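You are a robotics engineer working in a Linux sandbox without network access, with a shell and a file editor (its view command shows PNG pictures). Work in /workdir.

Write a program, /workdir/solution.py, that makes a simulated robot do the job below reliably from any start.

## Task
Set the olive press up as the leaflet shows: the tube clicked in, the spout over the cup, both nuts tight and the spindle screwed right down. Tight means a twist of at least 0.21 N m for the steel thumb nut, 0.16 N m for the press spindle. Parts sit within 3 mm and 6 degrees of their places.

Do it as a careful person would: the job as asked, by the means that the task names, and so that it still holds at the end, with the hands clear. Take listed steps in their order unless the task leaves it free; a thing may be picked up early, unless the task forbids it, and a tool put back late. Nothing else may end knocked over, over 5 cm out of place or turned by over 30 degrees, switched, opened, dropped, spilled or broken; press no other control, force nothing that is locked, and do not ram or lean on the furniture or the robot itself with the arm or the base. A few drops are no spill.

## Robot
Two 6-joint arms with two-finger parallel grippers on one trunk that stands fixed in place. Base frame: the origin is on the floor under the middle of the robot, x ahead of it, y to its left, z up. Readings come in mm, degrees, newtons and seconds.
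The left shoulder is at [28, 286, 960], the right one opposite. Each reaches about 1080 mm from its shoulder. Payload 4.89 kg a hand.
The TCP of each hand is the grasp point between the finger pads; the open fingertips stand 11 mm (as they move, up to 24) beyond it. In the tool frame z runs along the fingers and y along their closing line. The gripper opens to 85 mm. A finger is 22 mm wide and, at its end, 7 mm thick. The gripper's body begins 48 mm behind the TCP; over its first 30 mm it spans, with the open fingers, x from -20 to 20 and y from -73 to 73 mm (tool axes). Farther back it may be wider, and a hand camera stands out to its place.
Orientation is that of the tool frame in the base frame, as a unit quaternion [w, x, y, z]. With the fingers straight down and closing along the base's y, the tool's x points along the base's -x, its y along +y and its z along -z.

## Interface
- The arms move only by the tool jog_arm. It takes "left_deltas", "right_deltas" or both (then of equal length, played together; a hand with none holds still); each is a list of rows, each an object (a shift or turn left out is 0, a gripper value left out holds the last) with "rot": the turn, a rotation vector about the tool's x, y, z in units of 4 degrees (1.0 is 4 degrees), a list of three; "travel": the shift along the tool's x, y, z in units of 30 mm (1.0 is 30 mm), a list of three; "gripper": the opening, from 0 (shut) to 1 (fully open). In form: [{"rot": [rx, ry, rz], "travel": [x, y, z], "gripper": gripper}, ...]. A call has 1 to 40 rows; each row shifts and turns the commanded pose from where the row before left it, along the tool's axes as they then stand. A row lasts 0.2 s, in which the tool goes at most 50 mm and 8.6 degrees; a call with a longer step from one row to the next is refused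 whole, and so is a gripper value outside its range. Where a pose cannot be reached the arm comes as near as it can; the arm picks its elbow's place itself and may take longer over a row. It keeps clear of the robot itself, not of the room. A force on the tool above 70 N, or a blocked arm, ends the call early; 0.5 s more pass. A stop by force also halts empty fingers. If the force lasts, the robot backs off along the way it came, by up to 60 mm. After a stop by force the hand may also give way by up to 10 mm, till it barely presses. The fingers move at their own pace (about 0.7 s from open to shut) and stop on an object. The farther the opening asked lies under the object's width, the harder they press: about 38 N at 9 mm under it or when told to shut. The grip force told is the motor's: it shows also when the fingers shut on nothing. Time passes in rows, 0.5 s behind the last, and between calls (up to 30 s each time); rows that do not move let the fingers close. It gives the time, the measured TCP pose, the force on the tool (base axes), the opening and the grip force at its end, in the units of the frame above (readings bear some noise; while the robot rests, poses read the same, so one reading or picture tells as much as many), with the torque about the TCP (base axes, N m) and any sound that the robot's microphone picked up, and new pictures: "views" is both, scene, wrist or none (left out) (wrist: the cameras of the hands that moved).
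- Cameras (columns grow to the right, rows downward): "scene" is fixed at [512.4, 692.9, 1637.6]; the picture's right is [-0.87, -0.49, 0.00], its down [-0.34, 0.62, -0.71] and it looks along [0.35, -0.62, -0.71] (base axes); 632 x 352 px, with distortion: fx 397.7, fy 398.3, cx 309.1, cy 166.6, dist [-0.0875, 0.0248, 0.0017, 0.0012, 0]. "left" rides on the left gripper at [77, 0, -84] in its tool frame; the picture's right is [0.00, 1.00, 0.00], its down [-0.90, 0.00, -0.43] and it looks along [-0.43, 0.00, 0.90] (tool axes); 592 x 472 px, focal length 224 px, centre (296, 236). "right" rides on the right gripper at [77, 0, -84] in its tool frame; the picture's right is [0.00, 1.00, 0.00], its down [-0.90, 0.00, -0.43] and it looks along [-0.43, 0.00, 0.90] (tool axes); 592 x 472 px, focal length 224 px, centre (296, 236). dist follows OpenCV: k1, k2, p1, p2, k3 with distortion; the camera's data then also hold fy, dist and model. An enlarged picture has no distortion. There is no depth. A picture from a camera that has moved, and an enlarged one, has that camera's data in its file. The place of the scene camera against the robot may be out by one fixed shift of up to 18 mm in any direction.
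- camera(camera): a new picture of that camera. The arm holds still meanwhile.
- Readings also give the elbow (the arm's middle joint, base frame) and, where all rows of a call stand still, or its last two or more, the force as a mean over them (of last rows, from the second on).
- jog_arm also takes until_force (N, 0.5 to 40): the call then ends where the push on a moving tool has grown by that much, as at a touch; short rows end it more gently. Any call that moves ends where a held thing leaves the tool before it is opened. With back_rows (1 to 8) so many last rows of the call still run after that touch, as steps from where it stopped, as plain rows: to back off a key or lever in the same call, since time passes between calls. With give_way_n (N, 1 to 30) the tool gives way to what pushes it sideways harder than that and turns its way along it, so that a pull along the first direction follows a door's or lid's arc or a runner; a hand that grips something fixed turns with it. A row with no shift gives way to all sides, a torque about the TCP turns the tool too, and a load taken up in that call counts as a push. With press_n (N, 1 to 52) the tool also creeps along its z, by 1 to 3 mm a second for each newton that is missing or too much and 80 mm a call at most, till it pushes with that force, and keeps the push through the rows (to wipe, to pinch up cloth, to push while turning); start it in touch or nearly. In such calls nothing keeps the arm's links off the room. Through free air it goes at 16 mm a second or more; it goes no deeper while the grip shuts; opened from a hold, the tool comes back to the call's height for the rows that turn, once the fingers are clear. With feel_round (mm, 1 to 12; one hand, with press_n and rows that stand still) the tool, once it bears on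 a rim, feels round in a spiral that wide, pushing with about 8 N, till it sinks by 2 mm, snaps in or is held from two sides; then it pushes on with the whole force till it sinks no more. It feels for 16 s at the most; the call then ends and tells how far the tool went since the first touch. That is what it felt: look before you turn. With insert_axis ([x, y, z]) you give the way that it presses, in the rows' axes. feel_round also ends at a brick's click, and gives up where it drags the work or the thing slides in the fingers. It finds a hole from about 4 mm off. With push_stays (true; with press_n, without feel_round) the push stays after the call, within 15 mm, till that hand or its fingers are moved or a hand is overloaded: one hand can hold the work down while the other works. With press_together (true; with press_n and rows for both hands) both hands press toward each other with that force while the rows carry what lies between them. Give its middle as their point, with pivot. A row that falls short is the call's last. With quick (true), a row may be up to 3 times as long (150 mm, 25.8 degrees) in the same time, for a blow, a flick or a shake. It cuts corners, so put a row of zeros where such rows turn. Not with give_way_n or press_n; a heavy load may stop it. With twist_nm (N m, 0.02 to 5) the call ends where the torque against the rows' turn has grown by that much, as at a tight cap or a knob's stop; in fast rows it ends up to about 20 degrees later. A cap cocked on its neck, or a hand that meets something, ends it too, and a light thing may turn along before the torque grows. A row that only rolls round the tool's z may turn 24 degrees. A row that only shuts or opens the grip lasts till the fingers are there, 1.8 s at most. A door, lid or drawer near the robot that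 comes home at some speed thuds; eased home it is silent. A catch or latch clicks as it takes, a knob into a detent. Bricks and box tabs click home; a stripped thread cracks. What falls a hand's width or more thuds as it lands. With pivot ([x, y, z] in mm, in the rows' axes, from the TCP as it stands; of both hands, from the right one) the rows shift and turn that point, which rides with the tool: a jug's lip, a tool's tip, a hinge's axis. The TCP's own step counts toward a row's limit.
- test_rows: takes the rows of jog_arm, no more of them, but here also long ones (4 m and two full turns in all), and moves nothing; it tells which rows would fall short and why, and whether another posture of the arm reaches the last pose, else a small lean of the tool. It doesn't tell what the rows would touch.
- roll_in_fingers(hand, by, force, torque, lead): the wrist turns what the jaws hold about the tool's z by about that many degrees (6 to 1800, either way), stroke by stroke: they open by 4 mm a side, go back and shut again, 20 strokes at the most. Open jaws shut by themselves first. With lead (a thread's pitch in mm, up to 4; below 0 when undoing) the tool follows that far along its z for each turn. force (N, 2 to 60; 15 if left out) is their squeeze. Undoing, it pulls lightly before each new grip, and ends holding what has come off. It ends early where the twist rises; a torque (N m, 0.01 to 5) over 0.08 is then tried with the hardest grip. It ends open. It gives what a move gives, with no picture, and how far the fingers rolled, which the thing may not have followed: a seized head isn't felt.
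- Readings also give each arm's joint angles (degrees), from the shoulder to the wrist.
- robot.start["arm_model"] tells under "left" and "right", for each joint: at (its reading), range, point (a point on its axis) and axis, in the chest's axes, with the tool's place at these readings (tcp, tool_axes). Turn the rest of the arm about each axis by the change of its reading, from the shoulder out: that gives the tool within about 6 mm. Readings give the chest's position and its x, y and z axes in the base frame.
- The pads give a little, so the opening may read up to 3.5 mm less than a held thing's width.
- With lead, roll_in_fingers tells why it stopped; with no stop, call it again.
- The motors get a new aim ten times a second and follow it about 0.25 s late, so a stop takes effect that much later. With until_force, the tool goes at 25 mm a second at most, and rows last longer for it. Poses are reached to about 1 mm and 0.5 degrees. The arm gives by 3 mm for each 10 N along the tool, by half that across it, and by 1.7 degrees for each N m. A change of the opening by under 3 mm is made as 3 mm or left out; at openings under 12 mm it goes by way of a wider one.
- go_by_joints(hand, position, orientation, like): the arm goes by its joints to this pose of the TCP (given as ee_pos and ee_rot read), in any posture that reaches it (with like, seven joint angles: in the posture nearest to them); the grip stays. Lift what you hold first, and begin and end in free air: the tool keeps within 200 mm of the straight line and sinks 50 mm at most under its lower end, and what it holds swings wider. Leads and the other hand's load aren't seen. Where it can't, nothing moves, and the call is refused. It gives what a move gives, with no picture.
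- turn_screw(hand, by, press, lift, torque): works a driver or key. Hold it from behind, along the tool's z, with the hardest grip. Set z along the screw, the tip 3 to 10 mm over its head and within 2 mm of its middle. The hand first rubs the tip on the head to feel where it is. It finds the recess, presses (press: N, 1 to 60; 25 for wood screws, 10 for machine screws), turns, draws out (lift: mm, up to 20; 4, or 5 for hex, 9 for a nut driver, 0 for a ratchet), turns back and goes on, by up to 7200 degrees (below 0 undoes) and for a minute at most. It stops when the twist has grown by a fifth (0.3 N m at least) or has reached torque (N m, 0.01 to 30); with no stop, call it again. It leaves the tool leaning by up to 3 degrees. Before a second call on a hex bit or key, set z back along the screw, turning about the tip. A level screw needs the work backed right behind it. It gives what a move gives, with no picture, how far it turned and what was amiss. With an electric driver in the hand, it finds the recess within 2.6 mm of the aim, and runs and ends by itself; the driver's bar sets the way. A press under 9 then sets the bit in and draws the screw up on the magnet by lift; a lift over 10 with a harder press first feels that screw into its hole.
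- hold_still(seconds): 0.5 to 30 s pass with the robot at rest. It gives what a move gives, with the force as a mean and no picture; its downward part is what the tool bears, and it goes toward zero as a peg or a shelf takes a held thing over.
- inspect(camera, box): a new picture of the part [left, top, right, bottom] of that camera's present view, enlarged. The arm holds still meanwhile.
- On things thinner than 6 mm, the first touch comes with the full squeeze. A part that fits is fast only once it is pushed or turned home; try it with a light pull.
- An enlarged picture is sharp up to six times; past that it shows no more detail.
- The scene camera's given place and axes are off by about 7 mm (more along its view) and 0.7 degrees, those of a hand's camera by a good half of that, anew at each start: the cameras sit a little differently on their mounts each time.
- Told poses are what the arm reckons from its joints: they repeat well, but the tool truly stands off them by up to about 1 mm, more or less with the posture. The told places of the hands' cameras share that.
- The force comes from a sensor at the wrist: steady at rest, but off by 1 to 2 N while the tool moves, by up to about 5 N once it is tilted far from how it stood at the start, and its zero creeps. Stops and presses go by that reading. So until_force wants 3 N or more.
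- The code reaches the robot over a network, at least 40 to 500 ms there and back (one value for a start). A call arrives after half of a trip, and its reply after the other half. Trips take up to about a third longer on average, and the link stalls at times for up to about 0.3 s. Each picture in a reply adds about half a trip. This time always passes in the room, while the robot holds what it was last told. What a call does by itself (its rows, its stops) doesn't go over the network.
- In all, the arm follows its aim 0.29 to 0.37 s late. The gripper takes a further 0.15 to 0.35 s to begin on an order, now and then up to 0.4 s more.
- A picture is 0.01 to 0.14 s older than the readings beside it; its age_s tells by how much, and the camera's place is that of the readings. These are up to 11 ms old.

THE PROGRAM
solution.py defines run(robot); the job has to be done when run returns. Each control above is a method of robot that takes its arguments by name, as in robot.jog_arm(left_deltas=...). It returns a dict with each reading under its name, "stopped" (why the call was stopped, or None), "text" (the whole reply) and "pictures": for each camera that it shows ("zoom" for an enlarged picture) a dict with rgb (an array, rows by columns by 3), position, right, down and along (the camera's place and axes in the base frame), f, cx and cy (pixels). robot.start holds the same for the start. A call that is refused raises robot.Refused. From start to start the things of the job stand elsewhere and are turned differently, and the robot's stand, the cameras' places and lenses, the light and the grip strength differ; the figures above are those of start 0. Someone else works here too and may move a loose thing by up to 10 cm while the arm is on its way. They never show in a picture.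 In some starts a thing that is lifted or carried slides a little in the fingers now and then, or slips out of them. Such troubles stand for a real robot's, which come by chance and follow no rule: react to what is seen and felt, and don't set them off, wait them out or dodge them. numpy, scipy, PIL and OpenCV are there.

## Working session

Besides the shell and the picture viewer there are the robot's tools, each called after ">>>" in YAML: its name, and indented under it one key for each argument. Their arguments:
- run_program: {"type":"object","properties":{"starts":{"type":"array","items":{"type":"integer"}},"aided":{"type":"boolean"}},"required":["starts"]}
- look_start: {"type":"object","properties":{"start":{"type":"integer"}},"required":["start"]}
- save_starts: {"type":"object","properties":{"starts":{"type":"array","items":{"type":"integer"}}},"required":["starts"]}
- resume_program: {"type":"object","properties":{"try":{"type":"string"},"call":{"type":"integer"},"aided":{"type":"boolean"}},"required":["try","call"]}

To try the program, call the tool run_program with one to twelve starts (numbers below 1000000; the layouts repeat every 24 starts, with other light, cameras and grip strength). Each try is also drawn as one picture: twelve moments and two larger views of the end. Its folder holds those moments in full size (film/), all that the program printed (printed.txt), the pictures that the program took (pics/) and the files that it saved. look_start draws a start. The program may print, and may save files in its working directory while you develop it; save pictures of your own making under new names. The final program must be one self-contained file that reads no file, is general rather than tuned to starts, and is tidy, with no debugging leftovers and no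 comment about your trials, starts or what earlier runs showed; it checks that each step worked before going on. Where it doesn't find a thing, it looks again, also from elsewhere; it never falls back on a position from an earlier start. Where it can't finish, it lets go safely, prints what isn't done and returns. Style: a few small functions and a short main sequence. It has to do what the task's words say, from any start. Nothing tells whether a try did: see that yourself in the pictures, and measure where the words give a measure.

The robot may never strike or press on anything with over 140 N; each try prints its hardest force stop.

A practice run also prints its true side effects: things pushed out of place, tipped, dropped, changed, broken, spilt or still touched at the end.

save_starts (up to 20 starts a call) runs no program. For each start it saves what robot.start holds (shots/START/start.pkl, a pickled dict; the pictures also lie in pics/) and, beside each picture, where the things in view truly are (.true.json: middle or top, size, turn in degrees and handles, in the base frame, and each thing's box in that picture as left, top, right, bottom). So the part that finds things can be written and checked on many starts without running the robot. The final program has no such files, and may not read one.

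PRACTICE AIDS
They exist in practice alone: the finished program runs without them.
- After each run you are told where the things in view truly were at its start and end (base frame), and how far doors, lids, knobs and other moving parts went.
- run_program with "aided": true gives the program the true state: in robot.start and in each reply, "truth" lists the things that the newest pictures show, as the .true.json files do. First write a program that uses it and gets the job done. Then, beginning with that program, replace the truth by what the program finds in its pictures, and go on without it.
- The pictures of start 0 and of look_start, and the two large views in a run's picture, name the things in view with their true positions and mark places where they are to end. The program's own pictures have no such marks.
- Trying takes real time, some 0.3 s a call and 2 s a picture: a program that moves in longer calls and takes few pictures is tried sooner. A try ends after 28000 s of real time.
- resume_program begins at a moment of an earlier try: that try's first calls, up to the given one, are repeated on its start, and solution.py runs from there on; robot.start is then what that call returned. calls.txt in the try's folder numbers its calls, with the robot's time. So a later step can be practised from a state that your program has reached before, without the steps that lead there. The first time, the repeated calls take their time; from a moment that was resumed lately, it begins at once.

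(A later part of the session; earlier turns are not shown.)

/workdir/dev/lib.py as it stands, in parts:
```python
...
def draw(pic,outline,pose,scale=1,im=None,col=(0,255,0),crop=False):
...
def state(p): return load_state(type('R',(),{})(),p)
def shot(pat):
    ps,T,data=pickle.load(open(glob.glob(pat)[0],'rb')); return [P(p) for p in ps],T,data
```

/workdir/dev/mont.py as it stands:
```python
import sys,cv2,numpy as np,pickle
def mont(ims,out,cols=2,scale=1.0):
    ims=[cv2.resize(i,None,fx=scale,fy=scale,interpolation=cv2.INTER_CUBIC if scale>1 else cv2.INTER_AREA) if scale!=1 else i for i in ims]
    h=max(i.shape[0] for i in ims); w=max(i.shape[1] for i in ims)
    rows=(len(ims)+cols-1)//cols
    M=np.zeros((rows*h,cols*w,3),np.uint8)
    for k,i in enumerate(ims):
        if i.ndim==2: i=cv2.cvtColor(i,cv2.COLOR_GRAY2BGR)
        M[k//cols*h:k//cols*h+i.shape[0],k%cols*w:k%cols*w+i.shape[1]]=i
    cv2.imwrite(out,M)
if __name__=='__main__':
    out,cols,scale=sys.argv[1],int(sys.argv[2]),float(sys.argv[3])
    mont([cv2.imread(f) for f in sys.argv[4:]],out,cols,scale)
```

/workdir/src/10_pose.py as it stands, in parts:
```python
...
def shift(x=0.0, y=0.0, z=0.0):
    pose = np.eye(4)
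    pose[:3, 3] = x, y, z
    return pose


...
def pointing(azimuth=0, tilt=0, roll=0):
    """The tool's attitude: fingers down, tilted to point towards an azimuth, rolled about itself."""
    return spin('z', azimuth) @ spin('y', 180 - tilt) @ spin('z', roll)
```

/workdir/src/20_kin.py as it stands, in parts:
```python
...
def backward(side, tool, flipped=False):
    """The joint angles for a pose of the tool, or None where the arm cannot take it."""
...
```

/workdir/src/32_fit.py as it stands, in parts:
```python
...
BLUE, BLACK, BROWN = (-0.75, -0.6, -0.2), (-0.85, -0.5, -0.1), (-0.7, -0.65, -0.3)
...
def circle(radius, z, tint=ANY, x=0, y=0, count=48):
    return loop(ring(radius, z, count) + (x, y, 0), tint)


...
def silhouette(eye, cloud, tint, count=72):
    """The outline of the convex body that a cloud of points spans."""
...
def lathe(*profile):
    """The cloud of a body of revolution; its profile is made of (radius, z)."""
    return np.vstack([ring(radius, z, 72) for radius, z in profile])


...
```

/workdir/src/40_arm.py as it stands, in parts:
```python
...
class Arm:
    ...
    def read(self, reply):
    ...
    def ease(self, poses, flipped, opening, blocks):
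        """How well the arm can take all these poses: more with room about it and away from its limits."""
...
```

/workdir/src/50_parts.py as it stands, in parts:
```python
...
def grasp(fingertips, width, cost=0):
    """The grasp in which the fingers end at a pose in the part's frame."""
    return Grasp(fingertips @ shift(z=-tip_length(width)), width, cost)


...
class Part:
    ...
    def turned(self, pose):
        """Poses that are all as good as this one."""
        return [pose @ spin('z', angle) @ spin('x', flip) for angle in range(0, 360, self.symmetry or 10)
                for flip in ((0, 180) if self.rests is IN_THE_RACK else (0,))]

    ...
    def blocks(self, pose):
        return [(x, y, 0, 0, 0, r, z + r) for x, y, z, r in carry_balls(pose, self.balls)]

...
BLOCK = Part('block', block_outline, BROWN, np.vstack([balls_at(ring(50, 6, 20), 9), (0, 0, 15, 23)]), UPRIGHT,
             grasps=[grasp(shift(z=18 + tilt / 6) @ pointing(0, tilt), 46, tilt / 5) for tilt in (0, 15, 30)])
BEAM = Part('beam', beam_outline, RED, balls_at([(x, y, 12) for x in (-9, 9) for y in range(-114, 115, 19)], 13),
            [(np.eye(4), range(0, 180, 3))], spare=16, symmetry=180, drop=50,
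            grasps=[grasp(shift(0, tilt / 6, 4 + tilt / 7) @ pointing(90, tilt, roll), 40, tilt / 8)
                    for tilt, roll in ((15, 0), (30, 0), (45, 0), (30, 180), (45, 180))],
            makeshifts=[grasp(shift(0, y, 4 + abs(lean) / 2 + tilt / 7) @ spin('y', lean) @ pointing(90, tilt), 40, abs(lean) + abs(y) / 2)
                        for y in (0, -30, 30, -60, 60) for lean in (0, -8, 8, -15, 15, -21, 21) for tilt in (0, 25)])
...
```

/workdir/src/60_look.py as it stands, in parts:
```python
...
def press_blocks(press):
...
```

```bash
cd /workdir; cut -c1-190 runs/027_start1/log.txt | sed -E 's/^\[[0-9]+ //; s/\(\[869.0, -51.0, 876.0\], -173.0, 0\)//; s/\.0,/,/g'
```

```text
891s] round right nut [ 679. -411.] 1.00; nut [ 755. -360.] 1.00; spindle [ 775. -566.] 0.49; stand [ 750. -463.] 0.99;
891s] closer nut [ 679.38 -410.34  740.  ] 0.87448156
891s] plan nut 99.74 [-12.  35. 118. 173.  89.  -2.] [  5.  43.  62. 119.  76. -44.]
902s] seen nut [-0.31 -0.45 -0.    0.    0.    0.  ] 0.83299327
908s] there [ 0.01 -0.24 -0.   -0.    0.   -0.  ] 0.99025303
911s] grip nut 29.50 44.90 [-0.8  1.   0. ] [-0.21 -0.15 -0.09]
914s] lifted 29.50 [-0.7  1.3 -1.2] [-0.21 -0.15 -0.09]
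919s] hold nut [-0.04 -0.3   0.87  0.55  0.72  1.32] 0.94
926s] lower [ 0.28  0.15 -5.04] [-0.2  0.7  1.4] [-0.15 -0.11 -0.08] True
934s] 0 at 90 z -5.0 -5.4 [1.1 0.5 3. ] [0.03 0.08 0.04] [, ([870, -155, 944.0], 131, 0)]
946s] 1 at 90 z -5.3 -5.3 [-3.9  0.2  0. ] [ 0.23 -0.09  0.01] [, ([870, -155, 943.0], 41, 0)]
958s] 2 at 90 z -5.7 -5.7 [-0.1  0.1  0. ] [-0.02 -0.01 -0.05] [, ([870, -155, 943.0], -49, 0)]
970s] 3 at 90 z -6.0 -6.5 [-2.   1.9  0.1] [0.06 0.13 0.05] [, ([870, -155, 943.0], -140, 0)]
982s] 4 at 90 z -6.3 -6.7 [-3.3  0.7  0. ] [ 0.1  -0.02  0.03] [, ([870, -155, 942.0], 129, 0)]
993s] 5 at 90 z -6.6 -6.3 [-0.8  2.1 -0.1] [0.01 0.2  0.05] [, ([870, -155, 942.0], 38, 0)]
1005s] 6 at 90 z -6.9 -6.7 [-1.9  1.8  0. ] [0.06 0.07 0.03] [, ([870, -155, 942.0], -52, 0)]
1017s] 7 at 90 z -7.2 -6.9 [-2.5  1.5 -0.1] [0.05 0.   0.03] [, ([870, -155, 941.0], -143, 0)]
1029s] 8 at 90 z -7.5 -7.5 [-0.6  0.1  0. ] [-0.02 -0.04 -0.02] [, ([870, -155, 941.0], 127, 0)]
1041s] 9 at 90 z -7.9 -7.5 [-2.5  0.9 -0.4] [ 0.07 -0.03  0.04] [, ([870, -155, 941.0], 36, 0)]
1053s] 10 at 90 z -8.2 -8.0 [-1.8  1.9  0. ] [ 0.02 -0.02  0.05] [, ([870, -155, 941.0], -54, 0)]
1065s] 11 at 90 z -8.5 -8.6 [-3.  1.  0.] [ 0.04 -0.04  0.03] [, ([870, -155, 940.0], -144, 0)]
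1077s] 12 at 90 z -8.8 -9.2 [-0.8  3.5  0.1] [0.05 0.21 0.06] [, ([870, -155, 940.0], 126, 0)]
1088s] 13 at 90 z -9.1 -8.9 [-3.1  0.9  0.1] [0.08 0.03 0.05] [, ([870, -155, 940.0], 35, 0)]
1100s] 14 at 90 z -9.4 -9.6 [1.5 2.9 0. ] [ 0.02 -0.02  0.06] [, ([870, -155, 939.0], -55, 0)]
1112s] 15 at 90 z -9.7 -9.5 [-2.1  1.7 -0.1] [0.01 0.06 0.04] [, ([870, -155, 939.0], -145, 0)]
1124s] 16 at 90 z -10.0 -10.4 [-2.3  1.1  0.7] [0.1  0.03 0.03] [, ([870, -155, 939.0], 124, 0)]
1136s] 17 at 90 z -10.4 -10.1 [-1.8  2.1 -0.2] [0.01 0.06 0.02] [, ([870, -155, 938.0], 34, 0)]
1148s] 18 at 90 z -10.7 -10.8 [-2.1  2.2  0.1] [-0.03  0.04  0.02] [, ([870, -155, 938.0], -56, 0)]
1160s] 19 at 90 z -11.0 -10.9 [-1.2  2.9 -0.1] [-0.01  0.04  0.02] [, ([870, -155, 938.0], -146, 0)]
1172s] 20 at 90 z -11.3 -11.2 [-1.7  3.2  0.5] [-0.05  0.11  0.01] [, ([870, -155, 937.0], 123, 0)]
1184s] 21 at 90 z -11.6 -11.6 [-2.9  1.   0.2] [0.01 0.08 0.  ] [, ([870, -155, 937.0], 34, 0)]
1196s] 22 at 90 z -11.9 -11.9 [-2.5  1.4 -0.1] [ 0.07 -0.01  0.06] [, ([870, -155, 937.0], -57, 0)]
1204s]    TEXT stopped in row 12 (right hand): the torque grew by the amount asked; the commanded pose is now the measured one
1204s]    at [ 864.2 -150.3  956.1] [-0.6, 0.9, 0.1] 28.80
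1207s] 23 at 89 z -12.2 -12.1 [-0.1 -0.9  0.9] [-0.09  0.15 -0.35] [, ([870, -155, 936.0], -143, 0)]
1209s] STATE nut0
1215s] round right nut [ 754. -360.] 0.96; spindle [ 774. -567.] 0.39; stand [ 750. -463.] 0.98;
1215s] closer spindle [ 806.47 -581.22  747.5 ] 0.51691145
1215s] plan spindle 94.80 [-22.  44. 110. 188.  91.   2.] [  7.  44.  65. 136.  59. 135.]
1226s] seen spindle [ 0.22  2.32  0.79  2.36  0.01 -0.6 ] 0.6907479
1232s] there [-0.08 -1.02 -0.31 -0.8   0.    0.82] 0.18413328
1235s] grip spindle 55.10 45.00 [-0.2  1.   2.1] [-0.2  -0.19 -0.08]
1238s] lifted 55.10 [-0.9  0.8 -1.4] [-0.14 -0.15 -0.07]
1244s] hold spindle [-0.3  -0.09  0.04  0.55  1.17 -0.8 ] 0.80
1244s] STATE over_spindle
1255s] lower [-0.11  0.65 -3.26] [-1.8  0.3  1.2] [ 0.02 -0.11 -0.07] True
1262s] 0 at 38 z -3.3 -3.0 [-1.1  4.5  3.4] [0.3  0.09 0.03] [, ([870, -50, 943.0], 112, 0)]
1267s]    TEXT stopped in row 1 (right hand): the held thing left the tool; the commanded pose is now the measured one
1267s]    at [ 869.   -57.1 1002.6] [-0.7, -0.5, 1.2] 43.60
1275s] 1 at 38 z -3.6 2.3 [-4.3  0.1  9.3] [0.   0.05 0.04] [, ([870, -50, 943.0], 49, 0)]
1286s] 2 at 38 z -3.9 1.4 [-9.2 -1.9  9.9] [0.04 0.16 0.02] [, ([870, -50, 943.0], -11, 0)]
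1292s]    TEXT stopped in row 1 (right hand): the held thing left the tool; the commanded pose is now the measured one
1292s]    at [ 868.6  -57.6 1002.4] [-1.5, -0.8, 1.0] 43.60
1293s]    TEXT stopped in row 1 (right hand): the held thing left the tool; the commanded pose is now the measured one
1293s]    at [ 868.4  -58.  1001.9] [-1.2, -0.7, 1.3] 43.60
1297s] 3 at -16 z -4.2 1.9 [-0.2 -0.1  0.2] [ 0.01 -0.01  0.  ] [, ([870, -50, 943.0], -13, 0)]
```

```bash
cd /workdir
cat > dev/g5.py <<'E'
exec(open('/workdir/dev/lib.py').read())
L,R,_=state('runs/024_start1/state_beam.pkl')
print(pickle.load(open('shots/0/start.pkl','rb'))['arm_model']['left']['joints'] if 0 else [j['range'] for j in pickle.load(open('shots/0/start.pkl','rb'))['arm_model']['left']['joints']])
for px,py in ((870,-100),(920,-50),(920,-100)):
    press=shift(px,py)
    B=np.array(press_blocks(press)+BLOCK.blocks(press@shift(z=858)))
    for A in (L,R):
        o=[]
        for y in (0,30,60):
            for tilt in (15,30,45,55,65,75):
                for roll in (0,180):
                    for fl in (False,True):
                        h=grasp(shift(0,tilt/6-y,4+tilt/7)@pointing(90,tilt,roll),40).hold
                        for S in BEAM.turned(press@shift(z=904)):
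                            e=A.ease([S@h,shift(z=45)@S@h],fl,48,B)
                            if e>-1e9: o.append(f"y{y}t{tilt}r{roll//180}{'F'*fl}:{backward(A.side,shift(z=45)@S@h,fl)[2]:.0f}")
        print(px,py,A.side,*o[:26])
E
python3 dev/g5.py; python3 dev/mont.py /tmp/o.jpg 1 1 runs/027_start1/f*hold_nut.jpg runs/027_start1/f*hold_spindle.jpg; cp /tmp/o.jpg /tmp/a.jpg; python3 dev/mont.py /tmp/o.jpg 1 0.9 /tmp/a.jpg; ls runs/024_start1/*hold_beam.jpg
```

```text
runs/024_start1/f0389_hold_beam.jpgTraceback (most recent call last):
  File "/workdir/dev/g5.py", line 3, in <module>
    print(pickle.load(open('shots/0/start.pkl','rb'))['arm_model']['left']['joints'] if 0 else [j['range'] for j in pickle.load(open('shots/0/start.pkl','rb'))['arm_model']['left']['joints']])
                                                                                                                    ~~~~~~~~~~~~~~~~~~~~~~~~~~~~~~~~~~~~~~~~~~~~~~~~~~~~~~~~~~~~~~~~^^^^^^^^^^
KeyError: 'joints'
```

View /tmp/o.jpg

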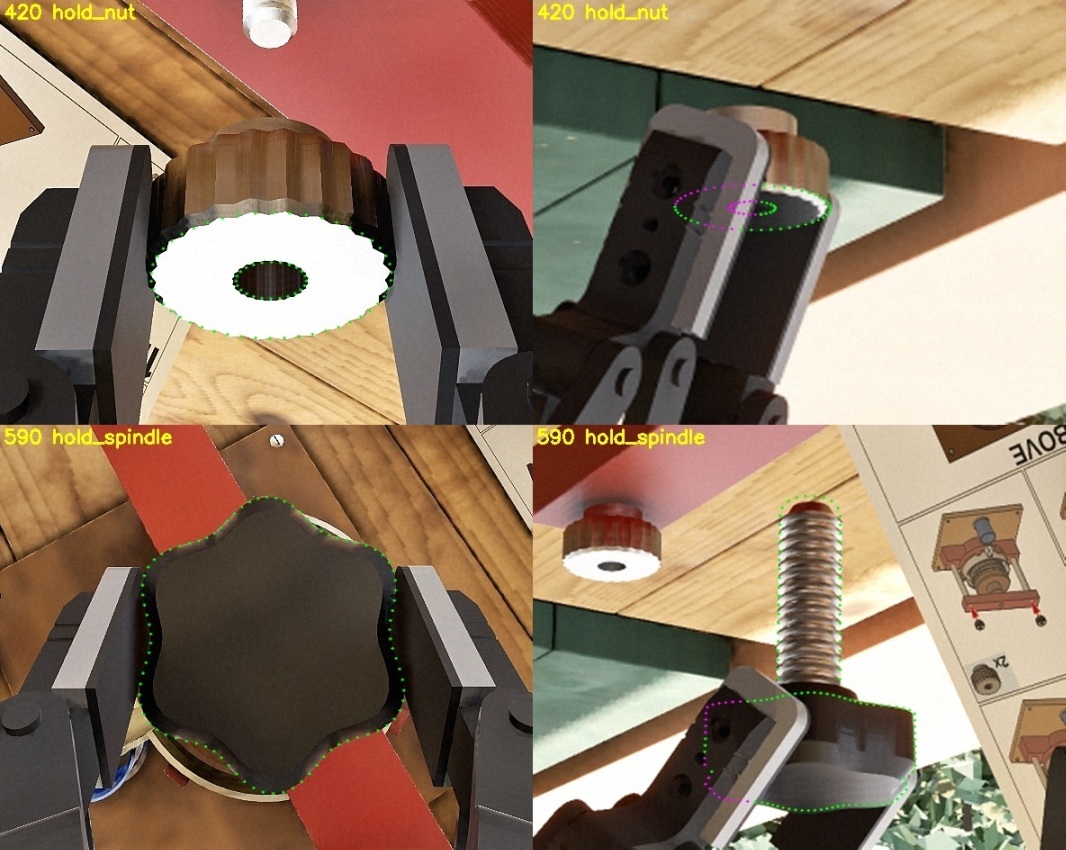

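```bash
cd /workdir && sed -i '3s/.*/print([j["range"] for j in pickle.load(open("shots\/0\/start.pkl","rb"))["arm_model"]["left"].values() if isinstance(j,dict) and "range" in j] or str(pickle.load(open("shots\/0\/start.pkl","rb"))["arm_model"]["left"])[:900])/' dev/g5.py && python3 dev/g5.py
cat > dev/s4.py <<'E'
exec(open('/workdir/dev/lib.py').read())
ims=[]
def cup_outline(eye):
    return np.vstack([circle(27, 46), circle(24, 46, BLUE), silhouette(eye, lathe((RB-1.5, 0),(RB, 2), (27, 46)), BLUE)])
RB=float(sys.argv[1])
for f in ['runs/024_start0/f*hold_cup.pkl','runs/024_start2/f*hold_cup.pkl','runs/024_start0/f0062_look_cup.pkl']:
    ps,T,d=shot(f); ims.append(draw(ps[0],cup_outline,T[0]))
mont(ims,'/tmp/o.jpg',3,.8)
E
python3 dev/s4.py 23.5
```

```text
{'at': [13.57, 4.02, 0.0, 81.82, 85.88, 89.96, 13.49], 'range': [[-170.0, 170.0], [-95.0, 112.0], [0.0, 0.0], [2.0, 164.0], [-66.0, 273.0], [-170.0, 170.0], [-175.0, 175.0]], 'point': [[60.0, 420.0, 0.0], [27.6, 285.9, 0.0], [27.6, 285.9, 0.0], [87.3, 406.2, 424.0], [467.3, 314.5, 452.4], [437.5, 191.0, 452.4], [534.8, 167.5, 352.5]], 'axis': [[0.0, 0.0, -1.0], [0.2346, 0.9721, 0.0], [0.0, 0.0, 0.0], [0.2346, 0.9721, 0.0], [-0.2346, -0.9721, 0.0], [0.9721, -0.2346, 0.0007], [-0.0005, 0.0009, 1.0]], 'slides': [False, False, False, False, False, False, False], 'tcp': [534.9, 167.4, 210.5], 'tool_axes': [[-1.0, 0.0014, -0.0005], [0.0014, 1.0, -0.0009], [0.0005, -0.0009, -1.0]]}
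870 -100 left y0t45r0:31 y0t45r1:31 y0t55r0:38 y30t30r0:18 y30t30r1:18 y30t45r0:36 y30t45r1:36 y30t55r0:43 y30t55r1:43 y30t65r0:47 y30t65r1:47 y60t30r0:26 y60t30r1:26 y60t45r0:40 y60t45r1:40 y60t55r0:46 y60t55r1:46 y60t65r0:50 y60t65r1:50
870 -100 right y0t15r0:35 y0t15r1:35 y0t30r0:45 y0t30r1:45 y0t45r0:52 y0t45r1:52 y0t55r0:55 y30t15r0:39 y30t15r1:39 y30t30r0:47 y30t30r1:47 y30t45r0:53 y30t45r1:53 y30t55r0:56 y30t55r1:56 y30t65r0:58 y30t65r1:58 y60t15r0:42 y60t15r1:42 y60t30r0:49 y60t30r1:49 y60t45r0:54 y60t45r1:54 y60t55r0:56 y60t55r1:56 y60t65r0:57
920 -50 left y0t55r0:22 y30t45r0:17 y30t45r1:17 y30t55r0:27 y30t55r1:27 y30t65r0:33 y30t65r1:33 y60t45r0:23 y60t45r1:23 y60t55r0:31 y60t55r1:31 y60t65r0:36 y60t65r1:36
920 -50 right y0t45r0:29 y0t45r1:29 y0t55r0:35 y30t30r0:18 y30t30r1:18 y30t45r0:32 y30t45r1:32 y30t55r0:37 y30t55r1:37 y30t65r0:41 y30t65r1:41 y60t30r0:23 y60t30r1:23 y60t45r0:34 y60t45r1:34 y60t55r0:38 y60t55r1:38 y60t65r0:41 y60t65r1:41
920 -100 left y30t55r0:17 y30t55r1:17 y30t65r0:25 y30t65r1:25 y60t55r0:24 y60t55r1:24 y60t65r0:30 y60t65r1:30
920 -100 right y0t30r0:22 y0t30r1:22 y0t45r0:33 y0t45r1:33 y0t55r0:38 y30t30r0:25 y30t30r1:25 y30t45r0:35 y30t45r1:35 y30t55r0:39 y30t55r1:39 y30t65r0:41 y30t65r1:41 y60t15r0:14 y60t15r1:14 y60t30r0:28 y60t30r1:28 y60t45r0:36 y60t45r1:36 y60t55r0:39 y60t55r1:39 y60t65r0:41 y60t65r1:41
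```

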